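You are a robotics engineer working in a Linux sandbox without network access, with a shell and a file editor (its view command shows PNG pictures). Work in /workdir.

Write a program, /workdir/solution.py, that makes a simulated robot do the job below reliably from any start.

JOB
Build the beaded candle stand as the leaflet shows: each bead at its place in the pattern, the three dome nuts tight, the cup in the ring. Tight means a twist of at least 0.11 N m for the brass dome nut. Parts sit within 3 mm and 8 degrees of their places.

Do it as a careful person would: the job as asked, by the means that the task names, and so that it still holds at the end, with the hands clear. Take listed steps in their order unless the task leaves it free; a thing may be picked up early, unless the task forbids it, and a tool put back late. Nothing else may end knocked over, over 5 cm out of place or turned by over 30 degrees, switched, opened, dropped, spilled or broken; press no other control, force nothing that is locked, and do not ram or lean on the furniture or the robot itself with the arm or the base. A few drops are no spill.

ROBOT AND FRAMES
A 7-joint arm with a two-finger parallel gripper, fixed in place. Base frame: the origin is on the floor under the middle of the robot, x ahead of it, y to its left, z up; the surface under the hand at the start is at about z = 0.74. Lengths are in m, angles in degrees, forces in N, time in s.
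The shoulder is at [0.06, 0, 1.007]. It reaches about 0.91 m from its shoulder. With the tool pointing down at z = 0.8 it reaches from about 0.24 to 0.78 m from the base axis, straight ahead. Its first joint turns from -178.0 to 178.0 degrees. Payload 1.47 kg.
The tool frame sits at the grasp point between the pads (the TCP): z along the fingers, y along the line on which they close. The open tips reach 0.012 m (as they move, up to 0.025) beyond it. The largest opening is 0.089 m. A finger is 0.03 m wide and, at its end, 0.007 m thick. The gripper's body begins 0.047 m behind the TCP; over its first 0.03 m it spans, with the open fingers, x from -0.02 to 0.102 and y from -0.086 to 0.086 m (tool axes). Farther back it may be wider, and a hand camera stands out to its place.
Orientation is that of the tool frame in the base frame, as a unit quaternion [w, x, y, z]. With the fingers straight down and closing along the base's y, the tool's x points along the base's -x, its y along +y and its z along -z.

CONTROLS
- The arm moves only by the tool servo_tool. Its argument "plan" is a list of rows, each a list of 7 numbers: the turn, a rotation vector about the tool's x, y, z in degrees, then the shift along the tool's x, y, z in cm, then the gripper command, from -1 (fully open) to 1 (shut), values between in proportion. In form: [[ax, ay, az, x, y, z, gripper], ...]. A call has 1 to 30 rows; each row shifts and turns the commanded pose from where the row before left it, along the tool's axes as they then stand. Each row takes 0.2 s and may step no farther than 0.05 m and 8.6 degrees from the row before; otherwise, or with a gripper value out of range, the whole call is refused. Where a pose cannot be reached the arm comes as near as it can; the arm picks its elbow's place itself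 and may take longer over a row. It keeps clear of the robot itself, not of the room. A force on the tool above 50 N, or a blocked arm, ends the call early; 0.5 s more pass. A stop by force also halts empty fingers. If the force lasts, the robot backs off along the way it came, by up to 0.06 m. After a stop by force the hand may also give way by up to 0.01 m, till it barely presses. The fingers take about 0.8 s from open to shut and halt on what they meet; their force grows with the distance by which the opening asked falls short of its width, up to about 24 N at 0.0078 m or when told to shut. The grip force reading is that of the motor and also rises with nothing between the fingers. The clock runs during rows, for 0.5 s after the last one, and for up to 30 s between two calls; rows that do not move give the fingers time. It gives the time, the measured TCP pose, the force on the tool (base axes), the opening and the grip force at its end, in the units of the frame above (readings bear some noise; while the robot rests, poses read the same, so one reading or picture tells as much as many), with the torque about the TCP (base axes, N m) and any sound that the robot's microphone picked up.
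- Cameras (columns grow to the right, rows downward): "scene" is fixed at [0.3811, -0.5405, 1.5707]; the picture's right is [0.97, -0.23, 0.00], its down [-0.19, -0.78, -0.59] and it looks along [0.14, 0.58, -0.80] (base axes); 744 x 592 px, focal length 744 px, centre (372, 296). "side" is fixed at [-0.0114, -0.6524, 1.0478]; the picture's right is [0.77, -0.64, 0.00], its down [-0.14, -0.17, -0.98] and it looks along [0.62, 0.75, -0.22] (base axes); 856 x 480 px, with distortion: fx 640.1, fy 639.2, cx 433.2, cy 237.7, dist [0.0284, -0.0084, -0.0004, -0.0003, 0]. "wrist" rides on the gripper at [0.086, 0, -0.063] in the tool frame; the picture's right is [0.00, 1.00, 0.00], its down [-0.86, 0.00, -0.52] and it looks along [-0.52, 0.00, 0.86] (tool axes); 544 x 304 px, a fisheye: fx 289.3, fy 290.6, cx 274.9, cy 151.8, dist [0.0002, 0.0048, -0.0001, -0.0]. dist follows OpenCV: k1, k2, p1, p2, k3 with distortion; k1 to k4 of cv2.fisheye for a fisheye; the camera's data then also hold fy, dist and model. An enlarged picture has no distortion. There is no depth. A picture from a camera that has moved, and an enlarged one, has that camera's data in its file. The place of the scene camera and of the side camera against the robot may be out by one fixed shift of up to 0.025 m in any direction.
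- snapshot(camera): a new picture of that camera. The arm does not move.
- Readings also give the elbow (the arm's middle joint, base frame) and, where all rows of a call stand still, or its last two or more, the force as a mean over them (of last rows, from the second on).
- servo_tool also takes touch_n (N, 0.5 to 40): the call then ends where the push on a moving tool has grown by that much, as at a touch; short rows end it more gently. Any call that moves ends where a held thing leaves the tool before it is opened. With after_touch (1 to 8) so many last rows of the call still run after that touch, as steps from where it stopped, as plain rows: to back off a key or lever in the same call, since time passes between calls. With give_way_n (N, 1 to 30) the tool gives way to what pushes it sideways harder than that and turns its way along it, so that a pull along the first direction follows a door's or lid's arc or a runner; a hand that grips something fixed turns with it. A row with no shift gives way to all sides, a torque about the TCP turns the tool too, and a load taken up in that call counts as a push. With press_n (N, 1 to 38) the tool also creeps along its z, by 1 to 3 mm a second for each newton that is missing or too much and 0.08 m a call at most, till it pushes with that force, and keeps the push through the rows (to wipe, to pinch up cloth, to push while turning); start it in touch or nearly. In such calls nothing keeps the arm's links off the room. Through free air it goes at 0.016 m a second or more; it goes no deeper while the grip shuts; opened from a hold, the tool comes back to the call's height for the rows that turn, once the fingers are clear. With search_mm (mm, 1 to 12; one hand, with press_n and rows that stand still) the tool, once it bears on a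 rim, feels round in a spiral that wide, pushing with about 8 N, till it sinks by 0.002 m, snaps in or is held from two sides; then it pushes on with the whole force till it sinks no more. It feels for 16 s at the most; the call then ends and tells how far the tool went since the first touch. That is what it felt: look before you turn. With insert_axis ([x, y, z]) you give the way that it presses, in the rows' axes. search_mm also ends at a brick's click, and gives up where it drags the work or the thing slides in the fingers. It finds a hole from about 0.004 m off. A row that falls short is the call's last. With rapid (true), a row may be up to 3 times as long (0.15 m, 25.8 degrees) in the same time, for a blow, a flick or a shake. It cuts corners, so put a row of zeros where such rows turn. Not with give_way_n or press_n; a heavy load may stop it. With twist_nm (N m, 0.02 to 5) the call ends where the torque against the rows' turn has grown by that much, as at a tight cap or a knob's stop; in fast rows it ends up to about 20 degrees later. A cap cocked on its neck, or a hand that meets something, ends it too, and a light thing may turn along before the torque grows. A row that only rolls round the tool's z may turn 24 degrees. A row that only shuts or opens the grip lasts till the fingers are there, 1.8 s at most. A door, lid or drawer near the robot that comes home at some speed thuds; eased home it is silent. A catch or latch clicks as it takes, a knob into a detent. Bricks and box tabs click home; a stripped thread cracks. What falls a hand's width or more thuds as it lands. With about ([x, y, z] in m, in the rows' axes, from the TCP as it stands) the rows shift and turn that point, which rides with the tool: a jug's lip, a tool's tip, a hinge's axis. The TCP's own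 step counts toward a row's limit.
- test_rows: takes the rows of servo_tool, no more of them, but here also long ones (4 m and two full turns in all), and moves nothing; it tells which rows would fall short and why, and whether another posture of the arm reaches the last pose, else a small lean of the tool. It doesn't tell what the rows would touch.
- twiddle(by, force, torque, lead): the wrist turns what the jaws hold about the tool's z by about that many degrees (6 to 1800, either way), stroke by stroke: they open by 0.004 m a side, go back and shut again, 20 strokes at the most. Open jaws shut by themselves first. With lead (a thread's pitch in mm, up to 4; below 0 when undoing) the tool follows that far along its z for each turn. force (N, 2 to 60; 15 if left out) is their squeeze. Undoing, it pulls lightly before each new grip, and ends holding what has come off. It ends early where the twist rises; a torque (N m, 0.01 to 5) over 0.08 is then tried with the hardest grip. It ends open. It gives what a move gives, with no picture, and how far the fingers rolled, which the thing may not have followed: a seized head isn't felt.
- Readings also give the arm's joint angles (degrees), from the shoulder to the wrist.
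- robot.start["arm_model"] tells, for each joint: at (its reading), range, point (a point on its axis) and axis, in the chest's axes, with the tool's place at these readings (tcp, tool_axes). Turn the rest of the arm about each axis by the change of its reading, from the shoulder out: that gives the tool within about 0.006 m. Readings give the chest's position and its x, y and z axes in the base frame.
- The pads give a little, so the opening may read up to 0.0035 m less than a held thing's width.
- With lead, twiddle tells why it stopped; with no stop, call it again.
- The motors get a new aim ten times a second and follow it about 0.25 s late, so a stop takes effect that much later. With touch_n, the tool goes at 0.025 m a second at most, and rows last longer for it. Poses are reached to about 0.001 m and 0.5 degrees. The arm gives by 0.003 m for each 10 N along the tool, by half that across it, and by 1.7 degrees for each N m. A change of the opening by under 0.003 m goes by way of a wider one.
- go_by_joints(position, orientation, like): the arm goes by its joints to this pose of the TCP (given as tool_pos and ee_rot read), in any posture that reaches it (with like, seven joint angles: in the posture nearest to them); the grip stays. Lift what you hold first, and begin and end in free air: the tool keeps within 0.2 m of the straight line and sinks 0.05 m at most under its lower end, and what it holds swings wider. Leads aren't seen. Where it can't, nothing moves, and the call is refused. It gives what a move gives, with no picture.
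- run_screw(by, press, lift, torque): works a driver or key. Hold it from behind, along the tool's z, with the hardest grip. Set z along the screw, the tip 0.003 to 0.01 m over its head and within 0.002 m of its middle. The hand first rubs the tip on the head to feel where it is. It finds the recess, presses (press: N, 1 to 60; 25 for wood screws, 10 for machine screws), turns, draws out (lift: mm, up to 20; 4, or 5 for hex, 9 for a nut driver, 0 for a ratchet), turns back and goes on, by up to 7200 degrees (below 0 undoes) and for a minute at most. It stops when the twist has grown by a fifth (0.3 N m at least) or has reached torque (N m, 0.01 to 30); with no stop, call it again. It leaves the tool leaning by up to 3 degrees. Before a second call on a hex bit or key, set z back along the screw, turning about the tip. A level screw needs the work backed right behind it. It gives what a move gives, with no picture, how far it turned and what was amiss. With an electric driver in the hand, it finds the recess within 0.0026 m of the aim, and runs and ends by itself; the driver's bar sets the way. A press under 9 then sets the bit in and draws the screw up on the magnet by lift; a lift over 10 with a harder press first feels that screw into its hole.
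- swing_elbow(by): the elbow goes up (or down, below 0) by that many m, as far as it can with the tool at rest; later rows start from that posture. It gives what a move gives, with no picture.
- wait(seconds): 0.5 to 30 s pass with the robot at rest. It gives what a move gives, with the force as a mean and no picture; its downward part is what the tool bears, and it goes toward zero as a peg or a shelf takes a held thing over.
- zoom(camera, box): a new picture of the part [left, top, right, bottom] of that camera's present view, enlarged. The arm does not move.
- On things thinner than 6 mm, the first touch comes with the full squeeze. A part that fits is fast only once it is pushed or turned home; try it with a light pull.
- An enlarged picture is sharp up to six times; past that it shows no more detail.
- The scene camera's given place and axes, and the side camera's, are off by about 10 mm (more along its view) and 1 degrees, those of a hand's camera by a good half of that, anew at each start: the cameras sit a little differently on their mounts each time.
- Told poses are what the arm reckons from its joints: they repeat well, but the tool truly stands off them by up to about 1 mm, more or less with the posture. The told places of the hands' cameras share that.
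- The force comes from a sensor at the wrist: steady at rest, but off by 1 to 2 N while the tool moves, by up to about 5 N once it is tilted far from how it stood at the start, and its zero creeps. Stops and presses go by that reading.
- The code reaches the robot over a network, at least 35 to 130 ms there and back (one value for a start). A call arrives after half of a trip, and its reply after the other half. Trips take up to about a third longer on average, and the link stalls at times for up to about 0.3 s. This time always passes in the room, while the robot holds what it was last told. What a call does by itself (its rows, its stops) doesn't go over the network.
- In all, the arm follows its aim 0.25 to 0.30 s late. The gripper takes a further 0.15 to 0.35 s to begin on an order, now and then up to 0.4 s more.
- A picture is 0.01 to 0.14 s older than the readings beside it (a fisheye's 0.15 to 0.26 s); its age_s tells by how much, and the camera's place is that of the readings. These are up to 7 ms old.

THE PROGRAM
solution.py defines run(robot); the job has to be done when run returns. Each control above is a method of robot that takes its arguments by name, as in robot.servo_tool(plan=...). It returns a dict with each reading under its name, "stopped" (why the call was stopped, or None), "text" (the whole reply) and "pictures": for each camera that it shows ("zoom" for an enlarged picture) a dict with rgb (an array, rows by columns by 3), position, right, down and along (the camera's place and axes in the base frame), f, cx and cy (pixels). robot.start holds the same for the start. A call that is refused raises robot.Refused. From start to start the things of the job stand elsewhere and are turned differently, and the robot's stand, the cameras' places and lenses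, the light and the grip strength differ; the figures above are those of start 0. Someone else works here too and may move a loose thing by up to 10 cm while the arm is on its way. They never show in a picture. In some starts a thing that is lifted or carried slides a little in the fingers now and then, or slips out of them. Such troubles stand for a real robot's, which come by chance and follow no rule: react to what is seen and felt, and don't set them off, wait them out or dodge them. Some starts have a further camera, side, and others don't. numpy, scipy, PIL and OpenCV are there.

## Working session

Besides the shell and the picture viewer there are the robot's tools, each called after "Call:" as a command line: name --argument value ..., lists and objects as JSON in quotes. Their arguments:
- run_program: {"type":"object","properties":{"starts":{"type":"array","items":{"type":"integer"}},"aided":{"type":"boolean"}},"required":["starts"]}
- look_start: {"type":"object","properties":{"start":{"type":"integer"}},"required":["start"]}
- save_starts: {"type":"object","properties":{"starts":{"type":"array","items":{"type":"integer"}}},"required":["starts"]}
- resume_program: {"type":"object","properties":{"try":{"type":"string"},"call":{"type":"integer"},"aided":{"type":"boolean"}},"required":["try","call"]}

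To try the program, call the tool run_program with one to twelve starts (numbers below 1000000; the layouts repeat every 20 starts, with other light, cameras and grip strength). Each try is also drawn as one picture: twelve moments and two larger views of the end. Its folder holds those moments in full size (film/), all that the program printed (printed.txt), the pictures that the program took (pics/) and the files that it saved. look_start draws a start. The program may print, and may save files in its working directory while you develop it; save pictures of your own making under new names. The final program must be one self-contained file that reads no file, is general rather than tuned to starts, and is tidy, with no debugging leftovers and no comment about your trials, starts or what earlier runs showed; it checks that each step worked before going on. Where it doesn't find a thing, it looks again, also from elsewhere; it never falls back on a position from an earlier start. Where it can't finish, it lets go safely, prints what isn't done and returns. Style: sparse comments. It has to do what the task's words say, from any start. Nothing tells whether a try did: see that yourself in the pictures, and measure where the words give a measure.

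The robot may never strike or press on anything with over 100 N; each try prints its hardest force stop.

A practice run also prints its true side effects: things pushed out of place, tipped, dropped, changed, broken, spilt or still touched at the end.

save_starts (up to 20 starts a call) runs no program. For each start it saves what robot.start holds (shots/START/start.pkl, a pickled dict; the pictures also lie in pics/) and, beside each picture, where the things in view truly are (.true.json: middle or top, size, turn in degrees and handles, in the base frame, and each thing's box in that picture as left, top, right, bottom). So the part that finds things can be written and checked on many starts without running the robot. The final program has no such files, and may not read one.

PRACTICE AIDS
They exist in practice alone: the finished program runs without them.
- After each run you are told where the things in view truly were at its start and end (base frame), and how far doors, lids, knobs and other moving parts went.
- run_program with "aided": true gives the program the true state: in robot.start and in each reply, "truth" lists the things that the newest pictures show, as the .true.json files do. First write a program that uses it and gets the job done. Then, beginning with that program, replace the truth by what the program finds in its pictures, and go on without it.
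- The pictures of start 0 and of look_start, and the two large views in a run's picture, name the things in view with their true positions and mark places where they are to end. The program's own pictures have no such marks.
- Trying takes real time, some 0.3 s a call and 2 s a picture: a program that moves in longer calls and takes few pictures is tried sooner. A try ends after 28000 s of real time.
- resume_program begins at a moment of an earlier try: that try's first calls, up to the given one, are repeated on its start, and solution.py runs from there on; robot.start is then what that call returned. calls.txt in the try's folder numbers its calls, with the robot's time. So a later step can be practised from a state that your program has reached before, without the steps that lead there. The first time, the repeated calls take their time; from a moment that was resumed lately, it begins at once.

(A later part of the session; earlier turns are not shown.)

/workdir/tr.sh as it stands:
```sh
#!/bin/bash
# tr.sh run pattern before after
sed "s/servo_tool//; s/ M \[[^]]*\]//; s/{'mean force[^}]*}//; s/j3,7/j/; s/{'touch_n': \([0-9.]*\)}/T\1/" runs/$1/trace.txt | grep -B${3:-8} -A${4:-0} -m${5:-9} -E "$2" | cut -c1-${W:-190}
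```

```bash
cd /workdir && W=170 ./tr.sh 019_start36 "Traceback" 52 0 | grep -v "gap 0.0[45]" | cut -c1-150 | tail -42
```

```text
403  5  t 616.1 [0.393, -0.231, 0.8216] phi 90.0 tilt -0.1 F [0.5, -0.2, 0.6] gap 0.0292 0.0 j -4.9 -125.0  
404  2 T4 t 619.0 [0.3927, -0.2313, 0.7666] phi 90.2 tilt -0.1 F [0.4, 0.1, 0.5] gap 0.0292 0.0 j -4.6 -126.2  
405  1  t 620.2 [0.3929, -0.2313, 0.7674] phi 90.0 tilt -0.1 F [0.2, 0.2, 0.6] gap 0.0207 28.2 j -4.6 -126.2  
406  7  t 622.2 [0.3924, -0.2308, 0.9301] phi 90.2 tilt -0.0 F [0.7, 0.1, 0.4] gap 0.0207 27.6 j -5.4 -123.9  
407  18  t 626.5 [0.4803, 0.2002, 0.9307] phi 89.8 tilt -49.9 F [1.7, -1.7, -0.6] gap 0.0207 28.2 j 9.0 -123.2  
408  7  t 628.5 [0.4797, 0.2002, 0.8197] phi 89.9 tilt -49.9 F [2.0, -1.7, -0.4] gap 0.0207 27.5 j 15.1 -138.5  
409  1  t 630.2 [0.4799, 0.2002, 0.8199] phi 90.0 tilt -50.0 F [2.0, -1.7, -0.1] gap 0.0887 0.0 j 15.1 -138.5  
410 wait 0 {'seconds': 8} t 638.8 [0.4799, 0.2002, 0.8199] phi 90.0 tilt -50.0 F [1.9, -1.9, -0.2] gap 0.0887 0.0 j 15.1 -138.5  
411  3  t 640.2 [0.4794, 0.1999, 0.9299] phi 90.0 tilt -50.0 F [1.8, -2.0, -0.3] gap 0.0887 0.0 j 14.1 -123.3  
   find_part (pic414, nut, [ 0.4893 -0.0134  0.749 ]) -> [ 0.4893 -0.0175  0.7425] lean 137.2 to -94 yaw 76.9 [0.7]
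415  3  t 645.5 [0.4893, -0.0134, 0.9292] phi 90.0 tilt -0.2 F [0.3, 0.0, 0.2] gap 0.0299 0.2 j 11.0 -92.9  
416  1  t 646.3 [0.4902, -0.0138, 0.9305] phi 90.0 tilt -0.2 F [0.2, 0.1, 0.4] gap 0.0299 0.0 j 11.0 -92.8  
417  5  t 648.0 [0.4891, -0.0137, 0.8214] phi 90.0 tilt -0.0 F [0.3, 0.3, 0.5] gap 0.0299 0.1 j 10.7 -90.5  
418  2 T4 t 650.8 [0.4896, -0.0142, 0.7661] phi 90.0 tilt -0.0 F [0.3, 0.2, 0.7] gap 0.0299 0.1 j 9.5 -88.3  
419  1  t 652.3 [0.4894, -0.0141, 0.7661] phi 90.0 tilt -0.0 F [0.2, 0.0, 0.6] gap 0.0207 27.9 j 9.5 -88.3  
420  7  t 654.3 [0.489, -0.0136, 0.9302] phi 90.0 tilt -0.1 F [0.2, 0.2, 0.1] gap 0.0207 27.9 j 10.5 -92.8  
421  7  t 656.4 [0.4707, 0.0501, 0.9302] phi 90.1 tilt -49.8 F [2.2, -2.0, -0.7] gap 0.0207 27.4 j -0.3 -132.1  
422  8  t 658.6 [0.4701, 0.0495, 0.7994] phi 90.1 tilt -49.8 F [1.9, -1.8, -0.5] gap 0.0207 27.9 j 4.3 -146.6  
423  1  t 660.3 [0.4701, 0.0495, 0.7998] phi 90.1 tilt -49.8 F [1.6, -2.0, -0.1] gap 0.0887 0.0 j 4.3 -146.6  
424 wait 0 {'seconds': 8} t 668.8 [0.4701, 0.0495, 0.7998] phi 90.1 tilt -49.8 F [1.8, -1.9, 0.0] gap 0.0887 0.0 j 4.3 -146.6  
425  4  t 670.3 [0.4697, 0.0499, 0.9298] phi 89.9 tilt -49.9 F [1.9, -1.7, 0.0] gap 0.0887 0.1 j 3.0 -132.3  
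   find_part (pic428, nut, [ 0.4719 -0.1418  0.749 ]) -> [ 0.4719 -0.1448  0.7439] lean 142.5 to -90 yaw 90.3 [0.71]
429  3  t 675.7 [0.4719, -0.1413, 0.93] phi 90.0 tilt -0.1 F [0.3, 0.2, 0.4] gap 0.0299 0.1 j 1.8 -109.3  
430  1  t 676.5 [0.4721, -0.1414, 0.9298] phi 90.0 tilt -0.2 F [0.4, 0.2, 0.5] gap 0.0299 0.1 j 1.8 -109.3  
431  5  t 678.2 [0.4724, -0.1425, 0.8218] phi 90.0 tilt 0.3 F [0.4, 0.1, 0.6] gap 0.0299 0.0 j 1.5 -108.3  
432  2 T4 t 681.0 [0.4721, -0.1426, 0.766] phi 90.0 tilt 0.3 F [0.4, 0.2, 0.6] gap 0.0299 0.1 j 1.3 -107.8  
433  1  t 682.5 [0.4721, -0.1423, 0.7662] phi 90.0 tilt 0.2 F [0.2, 0.2, 0.8] gap 0.0207 27.7 j 1.5 -108.2  
434  7  t 684.5 [0.472, -0.1423, 0.9303] phi 90.1 tilt 0.1 F [0.1, 0.1, 0.2] gap 0.0207 27.8 j 1.5 -109.1  
435  16  t 688.4 [0.6599, 0.1998, 0.9301] phi 90.2 tilt -50.1 F [1.7, -1.9, -0.3] gap 0.0207 27.9 j 18.1 -110.1  
436  6  t 690.2 [0.6596, 0.2002, 0.8402] phi 89.9 tilt -50.1 F [2.0, -1.9, -0.4] gap 0.0207 27.8 j 18.7 -117.6  
437  1  t 691.6 [0.6605, 0.2, 0.8401] phi 89.9 tilt -50.1 F [1.7, -1.9, -0.3] gap 0.0887 0.0 j 18.6 -117.5  
438 wait 0 {'seconds': 8} t 700.2 [0.6605, 0.2, 0.8401] phi 89.9 tilt -50.1 F [1.8, -1.9, -0.1] gap 0.0887 0.0 j 18.6 -117.5  
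439  3  t 701.4 [0.6602, 0.2003, 0.9305] phi 89.8 tilt -49.9 F [1.8, -2.0, 0.2] gap 0.0887 0.0 j 19.0 -109.7  
440  10  t 704.1 [0.6037, -0.1863, 0.9301] phi 110.4 tilt -0.0 F [0.3, 0.9, 0.4] gap 0.0627 0.1 j 1.2 -129.0  
441  5  t 705.8 [0.6027, -0.1867, 0.8457] phi 110.3 tilt 0.1 F [0.4, 0.2, 0.5] gap 0.0627 0.1 j 1.3 -128.7  
   find_part (pic442, cup, [ 0.6022 -0.1865  0.765 ]) -> [ 0.6012 -0.187   0.7649] lean 0.0 to -136 yaw -0.6 [0.75 0.45]
443  3  t 707.5 [0.6021, -0.1865, 0.9308] phi 110.3 tilt 0.1 F [0.5, 0.1, 0.9] gap 0.0627 0.0 j 1.7 -128.7  
444  1  t 708.4 [0.601, -0.1875, 0.9303] phi 109.8 tilt 0.1 F [0.6, 0.2, 0.4] gap 0.0627 0.0 j 1.6 -128.4  
445  5  t 710.0 [0.6012, -0.1865, 0.8448] phi 109.8 tilt 0.1 F [0.4, 0.1, 0.5] gap 0.0627 0.1 j 1.7 -128.0  
446  2 T4 t 712.8 [0.6014, -0.1865, 0.7901] phi 109.8 tilt 0.1 F [0.2, 0.2, 0.4] gap 0.0627 0.0 j 1.8 -127.7  
448  6  t 716.6 [0.6017, -0.1875, 0.922] phi 110.1 tilt 0.3 F [0.4, 0.2, 0.8] gap 0.0 21.0 j 2.7 -128.3 stopped in row 6: the held thing left the tool
## Traceback (most recent call last):
```

View /workdir/runs/019_start36/film.png

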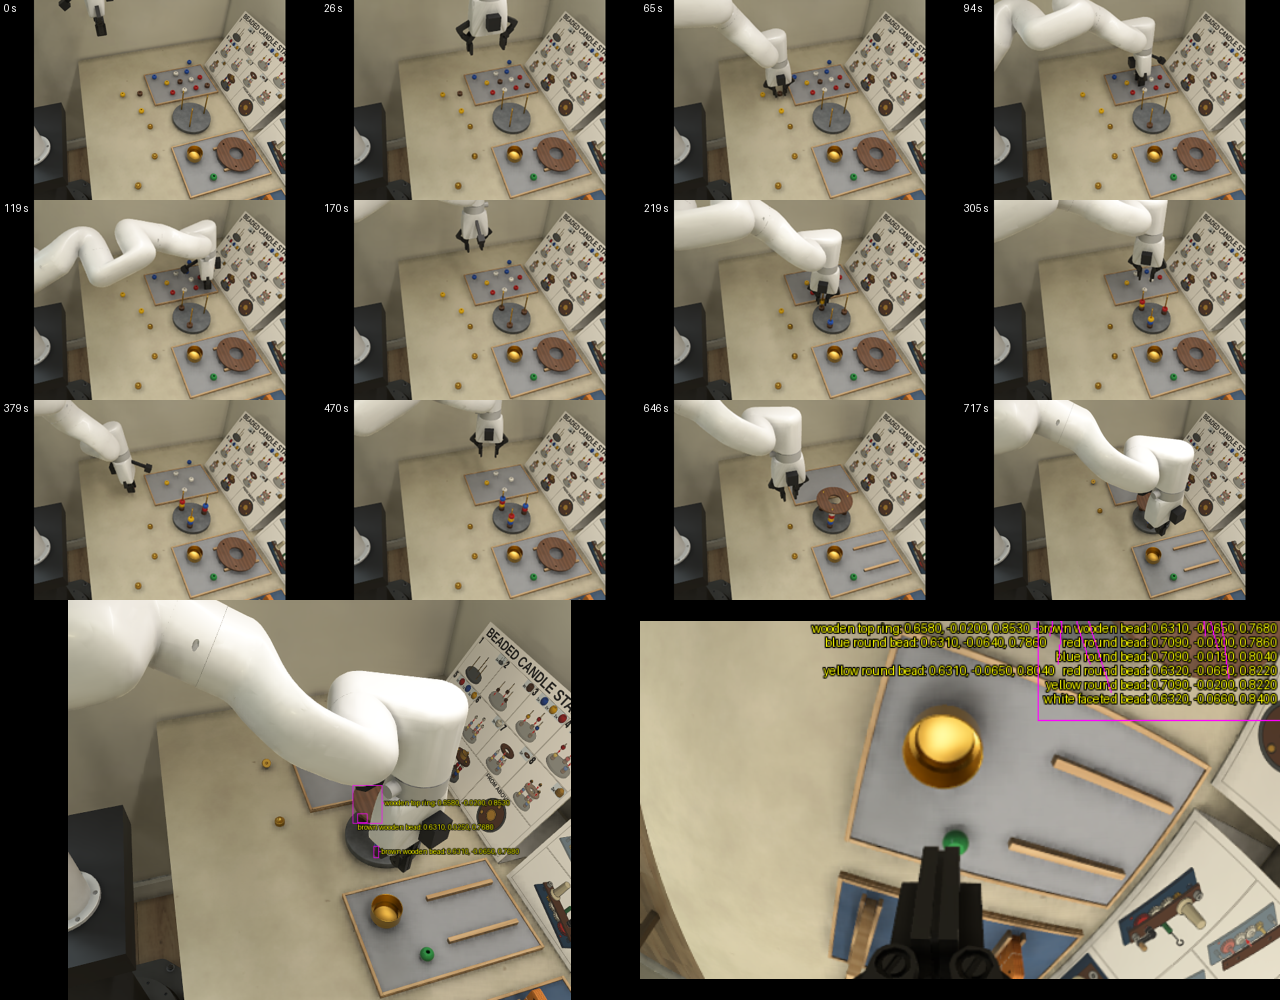

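```bash
cd /workdir && wc -l src/* && cat src/a_model.py && cat src/b_vision.py
```

```text
  141 src/a_model.py
  482 src/b_vision.py
  192 src/c_arm.py
  193 src/d_plan.py
  449 src/e_job.py
  111 src/z_dev.py
 1568 total
"""Builds the beaded candle stand: beads layer by layer, ring, dome nuts, cup."""
from collections import namedtuple
from functools import partial

import cv2
import numpy as np
from scipy.optimize import least_squares
from scipy.spatial.transform import Rotation

# The leaflet's steps 2 to 6, for the front right, front left and back rod.
PATTERN = (
    ("brown", "brown", "brown"),
    ("blue", "yellow", "red"),
    ("yellow", "red", "blue"),
    ("red", "blue", "yellow"),
    ("white", "white", "white"),
)
ROD_ANGLES = (-120, 120, 0)

MM = 0.001
UP = np.array([0.0, 0.0, 1.0])
TABLE_Z = 0.74
FELT_Z = TABLE_Z + 8 * MM
RIM_Z = TABLE_Z + 12 * MM
BASE_RADIUS, BASE_HEIGHT = 75 * MM, 19 * MM
ROD_CIRCLE, ROD_TOP = 52 * MM, 125 * MM
RING_BORE = 24 * MM
CUP_FOOT = 12 * MM


class Failure(Exception):
    """A step that could not be done."""


class Pose(namedtuple("Pose", "p R")):
    def __call__(self, points):
        return np.asarray(points) @ self.R.T + self.p

    def __matmul__(self, other):
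        return Pose(self(other.p), self.R @ other.R)

    def inverse(self):
        return Pose(-self.p @ self.R, self.R.T)

    def shifted(self, by):
        return Pose(self.p + by, self.R)


def turn(axis, degrees):
    return Rotation.from_euler(axis, degrees, degrees=True).as_matrix()


def rotation(vector):
    return cv2.Rodrigues(np.array(vector, float))[0]


def rotation_vector(R):
    return Rotation.from_matrix(R).as_rotvec()


def unit(v):
    return v / np.linalg.norm(v, axis=-1, keepdims=True)


def flat(v):
    return np.linalg.norm(np.asarray(v)[..., :2], axis=-1)


def at_height(p, z):
    return np.array([p[0], p[1], z])


def heading(v):
    return np.degrees(np.arctan2(v[1], v[0]))


def lean(R):
    return np.degrees(np.arccos(np.clip(R[2, 2], -1, 1)))


def wrap(angle, period=360):
    return (angle + period / 2) % period - period / 2


def circle(radius, z=0.0, n=48):
    a = np.arange(n) * 2 * np.pi / n
    return np.c_[radius * np.cos(a), radius * np.sin(a), np.full(n, z)]


def lathe(profile_mm, n=48):
    return np.concatenate([circle(r * MM, z * MM, n) for r, z in profile_mm])


RODS = np.array([turn("z", a) @ [ROD_CIRCLE, 0, 0] for a in ROD_ANGLES])

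# A convex piece whose outline shows as an edge. face is +-1 for a circle on a top or bottom face.
Piece = namedtuple("Piece", "points colour face", defaults=(0,))
# depth: how far below the part's middle the finger tips go.
Kind = namedtuple("Kind", "radius half depth colour pieces")


def bead_kind(colour, profile, n=48):
    body = lathe(profile + [(r, -z) for r, z in profile], n)
    pieces = [Piece(body, colour)]
    for face in (1, -1):
        pieces.append(Piece(lathe([(2.95, 8.25 * face)]), "hole", face))
        if colour == "white":
            pieces.append(Piece(lathe([(profile[-1][0], 9 * face)], n), "edge", face))
    return Kind(11.5 * MM, 9 * MM, 6.8 * MM, colour, pieces)


BALL = [(np.sqrt(11.5 ** 2 - z ** 2), z) for z in np.linspace(0, 9, 9)]
DOME_NUT = [(10.4, -9), (10.3, 0), (7.7, 3), (6.7, 5), (4.9, 7), (3, 8.4), (0.5, 9)]
KINDS = {
    "red": bead_kind("red", BALL),
    "blue": bead_kind("blue", BALL),
    "yellow": bead_kind("gold", BALL),
    "green": bead_kind("green", BALL),
    "brown": bead_kind("brown", [(11.6, 6.0), (8.6, 9)]),
    "white": bead_kind("white", [(11.6, 4.05), (7.05, 9)], 12),
    "nut": Kind(10.5 * MM, 9 * MM, 6.8 * MM, "gold", [Piece(lathe(DOME_NUT), "gold")]),
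    "cup": Kind(26.8 * MM, 17 * MM, -4 * MM, "gold",
                [Piece(lathe([(21.7, -17), (26.8, -5), (26.8, 17)], 72), "gold"),
                 Piece(lathe([(25.5, 17)], 72), "hole", 1)]),
    "ring": Kind(66 * MM, 4 * MM, 10 * MM, "brown",
                 [Piece(lathe([(65.5, -4), (66, -3.5), (66, 3.5), (65.5, 4)], 120), "brown"),
                  Piece(circle(RING_BORE, 4 * MM), "edge", 1)]
                 + [Piece(rod + circle(3.33 * MM, 4 * MM), "hole", 1) for rod in RODS]),
}
BEADS = ("red", "blue", "yellow", "green", "brown", "white")
BASE = Piece(lathe([(74.8, 0), (74.8, 18), (73.8, 19)], 120), "grey")


def rod_piece(length, at=np.zeros(3)):
    """The free end of a rod, with its tip at the given place."""
    return Piece(at + lathe([(2.4, -length / MM), (2.48, -1.4), (1.5, 0)], 24), "gold")


def lowest_point(kind, R):
    """How far a part so turned reaches below its middle."""
    return -(KINDS[kind].pieces[0].points @ R[2]).min()


# ---------------------------------------------------------------- pictures

TABLE_COLOUR = np.array([180.0, 170.0, 135.0])


def ramp(x, zero, one):
    return np.clip((x - zero) / (one - zero), 0, 1)


def chroma(rgb):
    log = np.log(rgb + 6)
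    return log[..., 0] - log[..., 1], log[..., 2] - log[..., 1]


def likeness(rgb, colour):
    """From 0 to 1, how well white-balanced pixels match a colour."""
    a, b = chroma(rgb)
    if colour == "red":
        return ramp(a + 1.2 * np.minimum(b, 0), 0.1, 0.5)
    if colour == "blue":
        return ramp(b, 0.05, 0.35)
    if colour == "green":
        return ramp(np.maximum(a, b), -0.08, -0.25)
    if colour == "gold":
        return ramp(b, -0.42, -0.72) * ramp(a, -0.15, -0.03)
    if colour == "brown":
        return (ramp(a, 0.09, 0.16) * ramp(a + 0.65 * b, -0.04, 0.0)
                * ramp(a + 1.2 * b, 0.18, 0.08))
    if colour == "grey":
        return ramp(b - a, -0.2, -0.13) * ramp(b - a, 0.2, 0.1)
    return ramp(np.hypot(a - 0.03, b + 0.14), 0.2, 0.12)


def contrast(inside, outside, colour):
    """From 0 to 1, how much two colours look like the sides of such a piece's edge."""
    if colour == "hole":
        return ramp(np.log((outside.max(-1) + 6) / (inside.max(-1) + 6)), 0.05, 0.45)
    if colour in ("edge", "white"):
        return ramp(np.abs(np.log((outside + 15) / (inside + 15))).max(-1), 0.02, 0.12)
    return ramp(likeness(inside, colour) - likeness(outside, colour), 0.0, 0.7)


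class View:
    """A picture of the hand camera, without distortion."""

    def __init__(self, picture, hand, mount, gain):
        self.raw = cv2.GaussianBlur(picture["rgb"].astype(np.float32), (0, 0), 0.9)
        self.f = picture["f"]
        self.centre = np.array([picture["cx"], picture["cy"]]) - 0.5
        self.size = np.array(self.raw.shape[1::-1])
        self.hand = hand
        self.adjust(mount, gain)

    def adjust(self, mount, gain):
        self.camera = self.hand @ mount
        self.rgb = self.raw * np.float32(gain)

    def project(self, points):
        c = (np.asarray(points) - self.camera.p) @ self.camera.R
        return self.centre + self.f * c[..., :2] / np.maximum(c[..., 2:], 1e-3)

    def scale(self, point):
        return self.f / ((point - self.camera.p) @ self.camera.R[:, 2])

    def contains(self, uv, margin=2):
        return ((uv > margin) & (uv < self.size - 1 - margin)).all(-1)

    def above_fingers(self, points):
        d = (points - self.camera.p) @ self.hand.R
        tip = self.hand.inverse()(self.camera.p) - [19 * MM, 0, 26 * MM]
        return d[..., 0] / d[..., 2] > tip[0] / tip[2]

    def along_ray(self, point, z):
        d = point - self.camera.p
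        return self.camera.p + d * (z - self.camera.p[2]) / d[2]

    def sample(self, uv, image=None):
        uv = np.asarray(uv, np.float32)
        grid = uv.reshape(len(uv), -1, 2)
        image = self.rgb if image is None else image
        out = cv2.remap(image, grid, None, cv2.INTER_LINEAR, borderMode=cv2.BORDER_REPLICATE)
        return out.reshape(uv.shape[:-1] + (3,))


# ---------------------------------------------------------------- fitting shapes to edges

Fit = namedtuple("Fit", "pose support score")


def outlines(view, pieces, pose, keep=None):
    """For each visible piece: its index, points on its outline and the outward normals."""
    for index, piece in enumerate(pieces):
        world = pose(piece.points)
        if piece.face and piece.face * pose.R[:, 2] @ unit(view.camera.p - world[0]) < 0.25:
            continue
        uv = view.project(world)
        hull = cv2.convexHull(uv.astype(np.float32), returnPoints=False)[:, 0]
        hull = np.r_[hull, hull[0]]
        sides = np.diff(uv[hull], axis=0)
        run = np.r_[0, np.cumsum(np.linalg.norm(sides, axis=1))]
        count = 36 if piece.colour == "hole" and np.ptp(piece.points[:, 0]) < 10 * MM else 100
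        s = (np.arange(count) + 0.5) / count * run[-1]
        k = np.searchsorted(run, s) - 1
        w = ((s - run[k]) / (run[k + 1] - run[k]))[:, None]
        points = piece.points[hull[k]] * (1 - w) + piece.points[hull[k + 1]] * w
        normals = unit(sides[k][:, ::-1] * [1, -1])
        seen = view.contains(view.project(pose(points)), 5)
        if keep is not None:
            seen &= keep(pose(points))
        if seen.any():
            yield index, points[seen], normals[seen]


def find_edges(view, uv, normals, colour, reach):
    """The likeliest edge within reach pixels along each normal, and its weight."""
    side = 3
    t = np.arange(-np.ceil(reach) - side, np.ceil(reach) + side + 1)
    rgb = view.sample(uv[:, None] + t[:, None] * normals[:, None])
    weight = contrast(rgb[:, :-2 * side], rgb[:, 2 * side:], colour)
    slope = np.linalg.norm(rgb[:, side + 1:1 - side] - rgb[:, side - 1:-side - 1], axis=2)
    t = t[side:-side]
    rank = np.sqrt(slope) * (weight + 0.02) * np.exp(-0.5 * (t / reach) ** 2)
    rows, k = np.arange(len(uv)), np.clip(rank.argmax(1), 1, len(t) - 2)
    a, b, c = slope[rows, k - 1], slope[rows, k], slope[rows, k + 1]
    offset = t[k] + np.clip(0.5 * (a - c) / np.minimum(a - 2 * b + c, -1e-6), -1, 1)
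    return uv + offset[:, None] * normals, weight[rows, k]


def slide_to_match(view, pieces, pose, reach, keep=None):
    """Shifts the shape across the line of sight, by up to reach, to where it matches best."""
    scale = view.scale(pose.p)
    step = max(2.0, reach * scale / 16)
    image = cv2.GaussianBlur(view.rgb, (0, 0), step / 2)
    ticks = np.arange(-16, 17) * step
    ticks = ticks[np.abs(ticks) <= reach * scale + 1]
    shifts = np.stack(np.meshgrid(ticks, ticks), -1).reshape(-1, 2)
    total = -0.05 * (flat(shifts) / (reach * scale)) ** 2
    for index, points, normals in outlines(view, pieces, pose, keep):
        uv = view.project(pose(points))[::2] + shifts[:, None]
        across = 1.5 * step * normals[::2]
        colour = pieces[index].colour
        match = contrast(view.sample(uv - across, image), view.sample(uv + across, image), colour)
        total = total + match.mean(1)
    return pose.shifted(view.camera.R[:, :2] @ shifts[total.argmax()] / scale)


def fit_shape(view, pieces, pose, spread, reach, axes=np.eye(3), keep=None, slack=1.5):
    """Refines a pose. spread: how far it may be off, in mm along and degrees about the axes."""
    sigma = np.r_[np.array(spread[:3]) * MM, np.radians(spread[3:])]

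    def posed(x):
        x = x * sigma
        return Pose(pose.p + axes @ x[:3], rotation(axes @ x[3:]) @ pose.R)

    x = np.zeros(6)
    for span in np.geomspace(max(4.0, reach * view.scale(pose.p)), 2 * slack, 5):
        found = []
        for index, points, normals in outlines(view, pieces, posed(x), keep):
            uv = view.project(posed(x)(points))
            edges = find_edges(view, uv, normals, pieces[index].colour, span)
            found.append((np.full(len(uv), index), points, normals, *edges))
        if not found:
            return Fit(pose, np.zeros(len(pieces)), 0.0)
        owner, points, normals, edges, weight = map(np.concatenate, zip(*found))

        def misfit(x):
            return ((view.project(posed(x)(points)) - edges) * normals).sum(1)

        r = misfit(x)
        J = np.stack([(misfit(x + d) - r) / 0.01 for d in 0.01 * np.eye(6)], 1)
        for _ in range(4):
            w = weight / (1 + (r / (0.3 * span)) ** 2)
            x = x - np.linalg.solve(J.T * w @ J + np.eye(6), J.T @ (w * r) + x)
            r = misfit(x)
    good = ramp(weight, 0.1, 0.5) * np.exp(-0.5 * (r / slack) ** 2)
    support = [good[owner == i].mean() if (owner == i).any() else 0.0 for i in range(len(pieces))]
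    return Fit(posed(x), np.array(support), (good - 0.4).sum() / 100)


def gold_kind(rgb):
    """Yellow paint is purer than brass."""
    a, b = chroma(rgb)
    deep = b <= np.percentile(b, 35)
    return "yellow" if np.median(a[deep] / -b[deep]) < 0.21 else "nut"


def looks_like(view, kind, pose):
    k = KINDS[kind]
    disc = np.concatenate([circle(k.radius * share) for share in (0.55, 0.65, 0.75)])
    uv = view.project(pose.p + disc @ (pose.R if kind == "ring" else view.camera.R).T)
    uv = uv[view.contains(uv)]
    if len(uv) < 50:
        return False
    rgb = view.sample(uv)
    if likeness(rgb, k.colour).mean() < (0.8 if kind == "white" else 0.4):
        return False
    return kind not in ("yellow", "nut") or gold_kind(rgb) == kind


def fit_part(view, kind, pose, spread, reach, axes=np.eye(3), keep=None):
    """Finds a part near a pose and fits it."""
    pieces = KINDS[kind].pieces
    while reach > 3 * MM:
        pose = slide_to_match(view, pieces, pose, reach, keep)
        reach /= 3
    spins = (0, 10, 20) if kind == "white" else (0,)
    slack = max(1.5, 0.3 * MM * view.scale(pose.p)) if kind == "nut" else 1.5
    fits = [fit_shape(view, pieces, Pose(pose.p, pose.R @ turn("z", spin)), spread,
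                      0.15 * KINDS[kind].radius, axes, keep, slack) for spin in spins]
    return max(fits, key=lambda fit: fit.score)


def convincing(view, kind, fit):
    return fit.support[0] > 0.45 and looks_like(view, kind, fit.pose)


def likely_bores(view, middle):
    """Attitudes of a bead: those that put its bore on a dark spot, and those that hide it."""
    toward = unit(view.camera.p - middle)
    across = unit(np.cross(toward, view.camera.R[:, 1]))
    facing = np.array([across, np.cross(toward, across), toward]).T
    angles = [(a, tilt) for tilt in range(3, 76, 8) for a in range(0, 360, 8)]
    turns = facing @ Rotation.from_euler("ZY", angles, degrees=True).as_matrix()

    def brightness(radius):
        points = middle + circle(radius, 8.5 * MM, 12) @ turns.transpose(0, 2, 1)
        return np.log(view.sample(view.project(points)).max(-1) + 6)

    darkness = np.minimum(brightness(5 * MM) - brightness(1.8 * MM), 0.5).mean(1)
    hidden = [facing @ turn("z", a) @ turn("y", 85) for a in range(0, 180, 20)]
    return list(turns[np.argsort(-darkness)[:2]]) + hidden


def find_part(view, kind, near, reach=15 * MM):
    """The pose of a loose bead, nut or cup, upright or not, or None."""
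    best = fit_part(view, kind, Pose(near, np.eye(3)), (10, 10, 10, 0.3, 0.3, 20), reach)
    sure = best.support[0] > 0.8 if kind not in BEADS else best.support[1] > 0.6
    if kind != "cup" and not (sure and convincing(view, kind, best)):
        if kind in BEADS:
            attitudes = likely_bores(view, best.pose.p)
        else:
            attitudes = [turn("z", a) @ turn("y", tilt)
                         for tilt in (90, 135) for a in range(0, 360, 30)]
        fits = [fit_part(view, kind, Pose(best.pose.p, R), (10, 10, 10, 15, 15, 15), 4 * MM)
                for R in attitudes]
        fallen = max(fits, key=lambda fit: fit.score)
        if fallen.score > best.score + 0.08:
            best = fallen
    return right_way_up(kind, best.pose) if convincing(view, kind, best) else None


def right_way_up(kind, pose):
    """A bead is alike at both ends."""
    return Pose(pose.p, pose.R @ turn("x", 180)) if kind in BEADS and pose.R[2, 2] < 0 else pose


def find_ring(view, near):
    pieces = KINDS["ring"].pieces
    pose = slide_to_match(view, pieces[:1], Pose(near, np.eye(3)), 25 * MM)
    pose = fit_shape(view, pieces[:2], pose, (10, 10, 10, 0.5, 0.5, 0.01), 5 * MM).pose
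    brightness = view.sample(view.project(pose(circle(ROD_CIRCLE, 4 * MM, 360)))).sum(1)
    folded = np.tile(np.log(brightness + 10).reshape(3, 120).sum(0), 3)
    angle = np.convolve(folded, np.ones(5), "same")[120:240].argmin()
    pose = Pose(pose.p, pose.R @ turn("z", wrap(angle, 120)))
    fit = fit_shape(view, pieces, pose, (5, 5, 5, 2, 2, 3), 2 * MM)
    return fit.pose if fit.support[0] > 0.4 and np.median(fit.support[2:]) > 0.5 else None


def clear_of_fingers(view, gap):
    """A test of which points the fingers neither hide nor touch in the picture."""
    to_hand = view.hand.inverse()
    eye = to_hand(view.camera.p)

    def keep(points):
        points = to_hand(points)
        x, y, z = (points + np.linspace(0, 0.8, 60)[:, None, None] * (eye - points)).T
        out = np.abs(y) - gap / 2
        hidden = ((np.abs(x) < 18 * MM) & (out > -0.3 * MM) & (out < 16 * MM)
                  & (z < finger_reach(gap) + 2 * MM))
        return ~hidden.any(1)

    return keep


def find_held(view, kind, held, gap):
    """The pose in the hand of the part between the fingers, or None."""
    spread = {"ring": (5, 2, 3, 3, 3, 3), "cup": (5, 1, 2, 0.5, 3, 1),
              "nut": (5, 1, 0.01, 0.01, 0.01, 0.01)}.get(kind, (5, 2, 2, 3, 6, 20))
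    before = view.hand @ held
    fit = fit_part(view, kind, before, spread, 8 * MM, view.hand.R, clear_of_fingers(view, gap))
    pose = fit.pose
    if kind == "nut":
        # Its sides mirror the dark fingers, so its size tells nothing of its distance.
        ray = unit(pose.p - view.camera.p)
        pose = pose.shifted(ray * (ray @ (before.p - pose.p)))
    return view.hand.inverse() @ pose if convincing(view, kind, fit) else None


def find_fitted(view, kind, due):
    """The pose of a part that should be on the stand, or None."""
    def keep(points):
        return (points[:, 2] > due.p[2]) | (kind != "cup")

    fit = fit_part(view, kind, due, (1, 1, 3, 0.3, 0.3, 20), 4 * MM, keep=keep)
    return fit.pose if convincing(view, kind, fit) else None


def find_tip(view, near, free):
    """The tip of a rod that is bare over the given length, or None."""
    length = min(free, 30 * MM)
    pieces = [rod_piece(length)]

    def keep(points):
        return points[:, 2] > points[:, 2].max() - 0.9 * length

    pose = Pose(near, np.eye(3))
    for reach in (6 * MM, 2 * MM):
        pose = slide_to_match(view, pieces, pose, reach, keep)
    pose = Pose(view.along_ray(pose.p, near[2]), pose.R)
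    fit = fit_shape(view, pieces, pose, (5, 5, 0.01, 0.5, 0.5, 0.01), 2.5 * MM, keep=keep)
    return fit.pose.p if fit.support[0] > 0.5 else None


def stand_pieces(fitted=()):
    """The base, the rods' bare ends, and the parts on them that the ring does not hide."""
    pieces = [BASE]
    for rod in RODS:
        covered = max([BASE_HEIGHT] + [p[2] + KINDS[kind].half for kind, p in fitted
                                       if kind == "ring" or flat(p - rod) < MM])
        if covered < ROD_TOP:
            pieces.append(rod_piece(ROD_TOP - covered, rod + ROD_TOP * UP))
    for kind, p in reversed(fitted):
        body = KINDS[kind].pieces[0]
        pieces.append(body._replace(points=body.points + p))
        if kind == "ring":
            break
    return pieces


def find_stand(view, fitted, pose, reach):
    """The pose of the partly built stand, if it is within reach of the given one, or None."""
    while reach > 3 * MM:
        pose = Pose(view.along_ray(slide_to_match(view, [BASE], pose, reach).p, TABLE_Z), pose.R)
        reach /= 3
    pieces = stand_pieces(fitted)
    fits = [fit_shape(view, pieces, Pose(pose.p, pose.R @ turn("z", angle)),
                      (5, 5, 0.01, 0.01, 0.01, 3), 3 * MM) for angle in range(-40, 41, 5)]
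    best = max(fits, key=lambda fit: fit.score)
    return best.pose if best.support[0] > 0.2 and np.sort(best.support)[-3] > 0.4 else None


def find_bare_stand(view, near):
    """The stand's full pose as a camera sees it whose mount is still unknown, or None."""
    pose = slide_to_match(view, [BASE], Pose(near, np.eye(3)), 35 * MM)
    pose = fit_shape(view, [BASE], pose, (15, 15, 15, 0.05, 0.05, 0.01), 8 * MM).pose
    gold = cv2.GaussianBlur(likeness(view.rgb, "gold"), (0, 0), 5)
    gold = np.dstack([gold] * 3)
    rods = RODS[:, None] + np.linspace(BASE_HEIGHT, ROD_TOP, 20)[:, None] * UP
    turned = [Pose(pose.p, pose.R @ turn("z", a)) for a in range(-60, 60, 2)]
    pose = max(turned, key=lambda q: np.sqrt(view.sample(view.project(q(rods)), gold)).sum())
    for reach in (10 * MM, 4 * MM):
        fit = fit_shape(view, stand_pieces(), pose, (10, 10, 10, 2, 2, 4), reach)
        pose = fit.pose
    return pose if fit.support[0] > 0.4 and np.median(fit.support[1:]) > 0.55 else None


def solve_mount(views, poses, told):
    """The camera's true mount and the stand's place, from views of it all round."""
    marks = np.r_[RODS + BASE_HEIGHT * UP, RODS + ROD_TOP * UP]
    seen = [view.camera.inverse()(pose(marks)) for view, pose in zip(views, poses)]

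    def unpack(x):
        return (Pose(told.p + x[:3], told.R @ rotation(x[3:6])),
                Pose(at_height(x[6:8], TABLE_Z), rotation(x[8] * UP)))

    def misfit(x):
        mount, stand = unpack(x)
        errors = [(view.hand @ mount)(c) - stand(marks) for view, c in zip(views, seen)]
        return np.r_[np.ravel(errors), 0.02 * x[:3], 0.02 * x[3:6]] / MM

    guess = np.r_[np.zeros(6), poses[0].p[:2], np.radians(heading(poses[0].R[:, 0]))]
    result = least_squares(misfit, guess, x_scale=MM)
    return *unpack(result.x), np.sqrt(np.mean(result.fun ** 2)) * MM


# ---------------------------------------------------------------- maps from above

Thing = namedtuple("Thing", "kind p")


def disc(diameter):
    return cv2.getStructuringElement(cv2.MORPH_ELLIPSE, (diameter, diameter))


def spots(score, valid, inner, outer, threshold):
    """Middles of the patches that fill a disc of the inner diameter but not the outer one."""
    def mean(kernel):
        total, seen = (cv2.filter2D(np.float32(a), -1, kernel / kernel.sum(), borderType=cv2.BORDER_CONSTANT)
                       for a in (score * valid, valid))
        return total / np.maximum(seen, 0.5)

    core = np.pad(disc(inner), (outer + 10 - inner) // 2)
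    band = disc(outer + 10) - np.pad(disc(outer), 5)
    response = cv2.GaussianBlur(mean(core) - mean(band), (0, 0), 2.5)
    peaks = (response > threshold) & (response == cv2.dilate(response, np.ones((inner, inner))))
    return np.argwhere(peaks)


def patches(mask):
    mask = cv2.morphologyEx(mask.astype(np.uint8), cv2.MORPH_OPEN, disc(3))
    return cv2.findContours(mask, cv2.RETR_EXTERNAL, cv2.CHAIN_APPROX_NONE)[0]


class Map:
    """A view laid flat at the height of the parts, a pixel to the millimetre."""
    CORNER = np.array([0.18, -0.70, RIM_Z])
    GRID = CORNER + np.moveaxis(np.mgrid[:720, :1400, :1][..., 0], 0, -1) * MM

    def __init__(self, view):
        self.view = view
        uv = view.project(self.GRID)
        self.valid = view.contains(uv) & view.above_fingers(self.GRID)
        self.rgb = view.sample(uv)

    def covers(self, p, radius):
        rim = at_height(p, RIM_Z) + circle(radius, n=8)
        return (self.view.contains(self.view.project(rim)) & self.view.above_fingers(rim)).all()

    def things(self):
        if not self.valid.any():
            return []
        left, top, width, height = cv2.boundingRect(self.valid.astype(np.uint8))
        window = np.s_[top:top + height, left:left + width]
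        rgb, valid, grid = self.rgb[window], self.valid[window], self.GRID[window]
        other_kits = [cv2.convexHull(patch) for patch in patches(likeness(rgb, "blue") * valid > 0.05)
                      if cv2.contourArea(patch) > 4000]
        found = []

        def filled(score, size=15):
            return cv2.morphologyEx(np.float32(score * valid), cv2.MORPH_CLOSE, disc(size))

        def add(kind, score, *shape):
            for i, j in spots(score, valid, *shape).tolist():
                taken = any(flat(t.p - grid[i, j]) < (36 if t.kind == "cup" else 15) * MM
                            for t in found if t.kind not in ("base", "ring"))
                foreign = any(cv2.pointPolygonTest(kit, (j, i), False) > 0 for kit in other_kits)
                if self.covers(grid[i, j], 13 * MM) and not taken and not foreign:
                    name = kind or gold_kind(rgb[max(i - 8, 0):i + 9, max(j - 8, 0):j + 9])
                    found.append(Thing(name, grid[i, j]))

        gold = likeness(rgb, "gold")
        add("base", filled(likeness(rgb, "grey")), 141, 171, 0.7)
        add("ring", filled(likeness(rgb, "brown")), 125, 145, 0.6)
        add("cup", filled(gold, 31), 47, 71, 0.7)
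        add(None, filled(gold), 17, 31, 0.55)
        for colour in ("red", "blue", "green", "brown"):
            add(colour, filled(likeness(rgb, colour)), 17, 31, 0.55)
        blue = cv2.morphologyEx(np.log(rgb[..., 2] + 6), cv2.MORPH_CLOSE, disc(11))
        bright = ramp(cv2.morphologyEx(blue, cv2.MORPH_TOPHAT, disc(29)), 0.08, 0.28)
        add("white", bright * filled(likeness(rgb, "white"), 3), 15, 29, 0.55)
        return found


def find_trays(maps):
    """The felt floors of the trays, each as (pose, half sizes)."""
    felt = sum(likeness(m.rgb, "grey") * m.valid for m in maps)
    felt = felt / np.maximum(sum(m.valid.astype(int) for m in maps), 1)
    trays = []
    for patch in patches(felt > 0.5):
        cells = np.ascontiguousarray(patch[:, 0, ::-1])
        middle, size, angle = cv2.minAreaRect(cells)
        if min(size) < 120 or cv2.contourArea(cv2.convexHull(cells)) < 0.88 * size[0] * size[1]:
            continue
        R = turn("z", wrap(angle, 90))
        local = (cells - middle) @ R[:2, :2]
        low, high = (np.array([np.median(c[np.abs(c - end(c)) < 6]) for c in local.T])
                     for end in (np.min, np.max))
        centre = Map.CORNER + np.r_[middle + R[:2, :2] @ (low + high) / 2, 0] * MM
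        trays.append((Pose(centre, R), ((high - low) / 2 + 1) * MM))
    return trays
```

```bash
cd /workdir && cat tmp/x6.py; cat nuts.py; cat build.sh; cat ed.py; ls; cat t51.py
```

```text
RESUME=("018_start36",18)
STOP=18
def AFTER(s):
    a=s.arm
    for kind,xy,z,phi in (('nut',(.48,.2),.82,180-30),('nut',(.47,.05),.80,150),('nut',(.66,.2),.84,120),('cup',(.47,-.16),.83,-120)):
        s.table.loose=[t for t in s.table.loose]
        place=s.choose(kind); s.look_closely(kind,place); place=s.choose(kind)
        part=Pose(place,np.eye(3)); aim,w=s.plan_grasp(kind,part); a.opening=w+2*JAW_SLACK
        a.travel(s.over(aim,kind)); a.move(aim,touch_n=4); a.grip(0); s.table.forget(place)
        a.travel(Aim(np.r_[xy,z],np.sign(phi)*90,-50)); a.grip(WIDEST_GAP); s.robot.wait(seconds=8)
        a.rise()
    s.survey(0)
    for v in s.overviews(1): s.scan(Map(v),True)
    _print(s.table.loose)
    for kind,p in s.table.loose:
        if kind in ('nut','cup'):
            for phi in range(-135,136,45):
                aim=Aim(p+18*MM*UP,phi+round(bearing(p)))
                a.opening=.062; a.travel(s.over(aim,kind)); v=s.eye.look(p,KINDS[kind].radius+.04); o=find_part(v,kind,p,1.1*KINDS[kind].radius)
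            _print(kind,v.n,[t for t in s.robot.truth if kind in t['name']])
from rl import *
def load(f='tmp/nuts.pkl'):
    out=[]
    for n,d,p,o in pickle.load(open(f,'rb')):
        v=View.__new__(View); v.__dict__.update(d); v.hand=Pose(*v.hand); v.camera=Pose(*v.camera); out.append((n,v,p,unp(o)))
    return out
def crop(v,pieces,p,o,t,S=200):
    u=v.project(p if o is None else o.p); h=0.017*v.scale(p)
    M=np.array([[1,0,h-u[0]],[0,1,h-u[1]]])*S/2/h
    im=cv2.warpAffine(draw(v,[],None),M,(S,S))
    if o is not None:
        for i,P,n in outlines(v,pieces,o):
            for q in v.project(o(P))[::2]: q=M@np.r_[q,1]; cv2.circle(im,(int(round(q[0])),int(round(q[1]))),1,(255,0,255),-1)
    cv2.putText(im,t,(3,14),0,.45,(0,0,0),1); return im
#!/bin/bash
# ./build.sh final | ./build.sh dev ['extra python']
cd /workdir
cat src/[a-e]_*.py > solution.py
if [ "$1" = dev ]; then cat src/z_dev.py >> solution.py; echo "$2" >> solution.py; fi
python3 -m py_compile solution.py && wc -l solution.py
def sub(f,*pairs):
    import glob
    p=glob.glob(f'/workdir/src/{f}_*.py')[0]; s=open(p).read()
    for a,b in zip(pairs[::2],pairs[1::2]):
        if isinstance(a,tuple):
            i=s.index(a[0]); j=s.index(a[1],i) if a[1] else len(s); s=s[:i]+b+s[j:]
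        else:
            assert s.count(a)==1,(s.count(a),a); s=s.replace(a,b)
    open(p,'w').write(s)
__pycache__
build.sh
e1.py
e2.py
ed.py
lib0.py
lib1.py
mont.py
nuts.py
off.py
pics
rl.py
runs
shots
solution.py
src
src_018
st.py
start0
t1.py
t10.py
t11.py
t12.py
t13.py
t14.py
t15.py
t16.py
t17.py
t18.py
t19.py
t2.py
t20.py
t21.py
t22.py
t23.py
t3.py
t30.py
t31.py
t32.py
t33.py
t34.py
t35.py
t36.py
t37.py
t38.py
t39.py
t4.py
t40.py
t41.py
t42.py
t43.py
t44.py
t45.py
t46.py
t47.py
t48.py
t49.py
t5.py
t50.py
t51.py
t6.py
t7.py
t8.py
t9.py
tmp
tr.sh
tune.py
vis0.py
from nuts import *
D=[d for d in load() if d[3] is not None and d[1].camera.p[2]<.95][::3]
R,zc,rd,zd,top=10.4,1,7.7,1.3,9
dome=[(rd*np.cos(a),zd+(top-zd)*np.sin(a)) for a in np.linspace(0,1.5,8)]
P=[Piece(lathe([(R-.5,-9),(R,-8.5),(R,zc)]+dome),'gold'),Piece(lathe(dome),'hole',1)]
ims=[]
for n,v,p,o in D:
    f=fit_shape(v,P,Pose(v.along_ray(o.p,p[2]),np.eye(3)),(3,3,.01,.01,.01,1),1.5*MM,slack=1.5)
    ims.append(crop(v,P,p,f.pose,f'{n} {v.n} {f.support.round(2)}',260))
mont.mont(ims[:20],'tmp/m.png',5,1)
```

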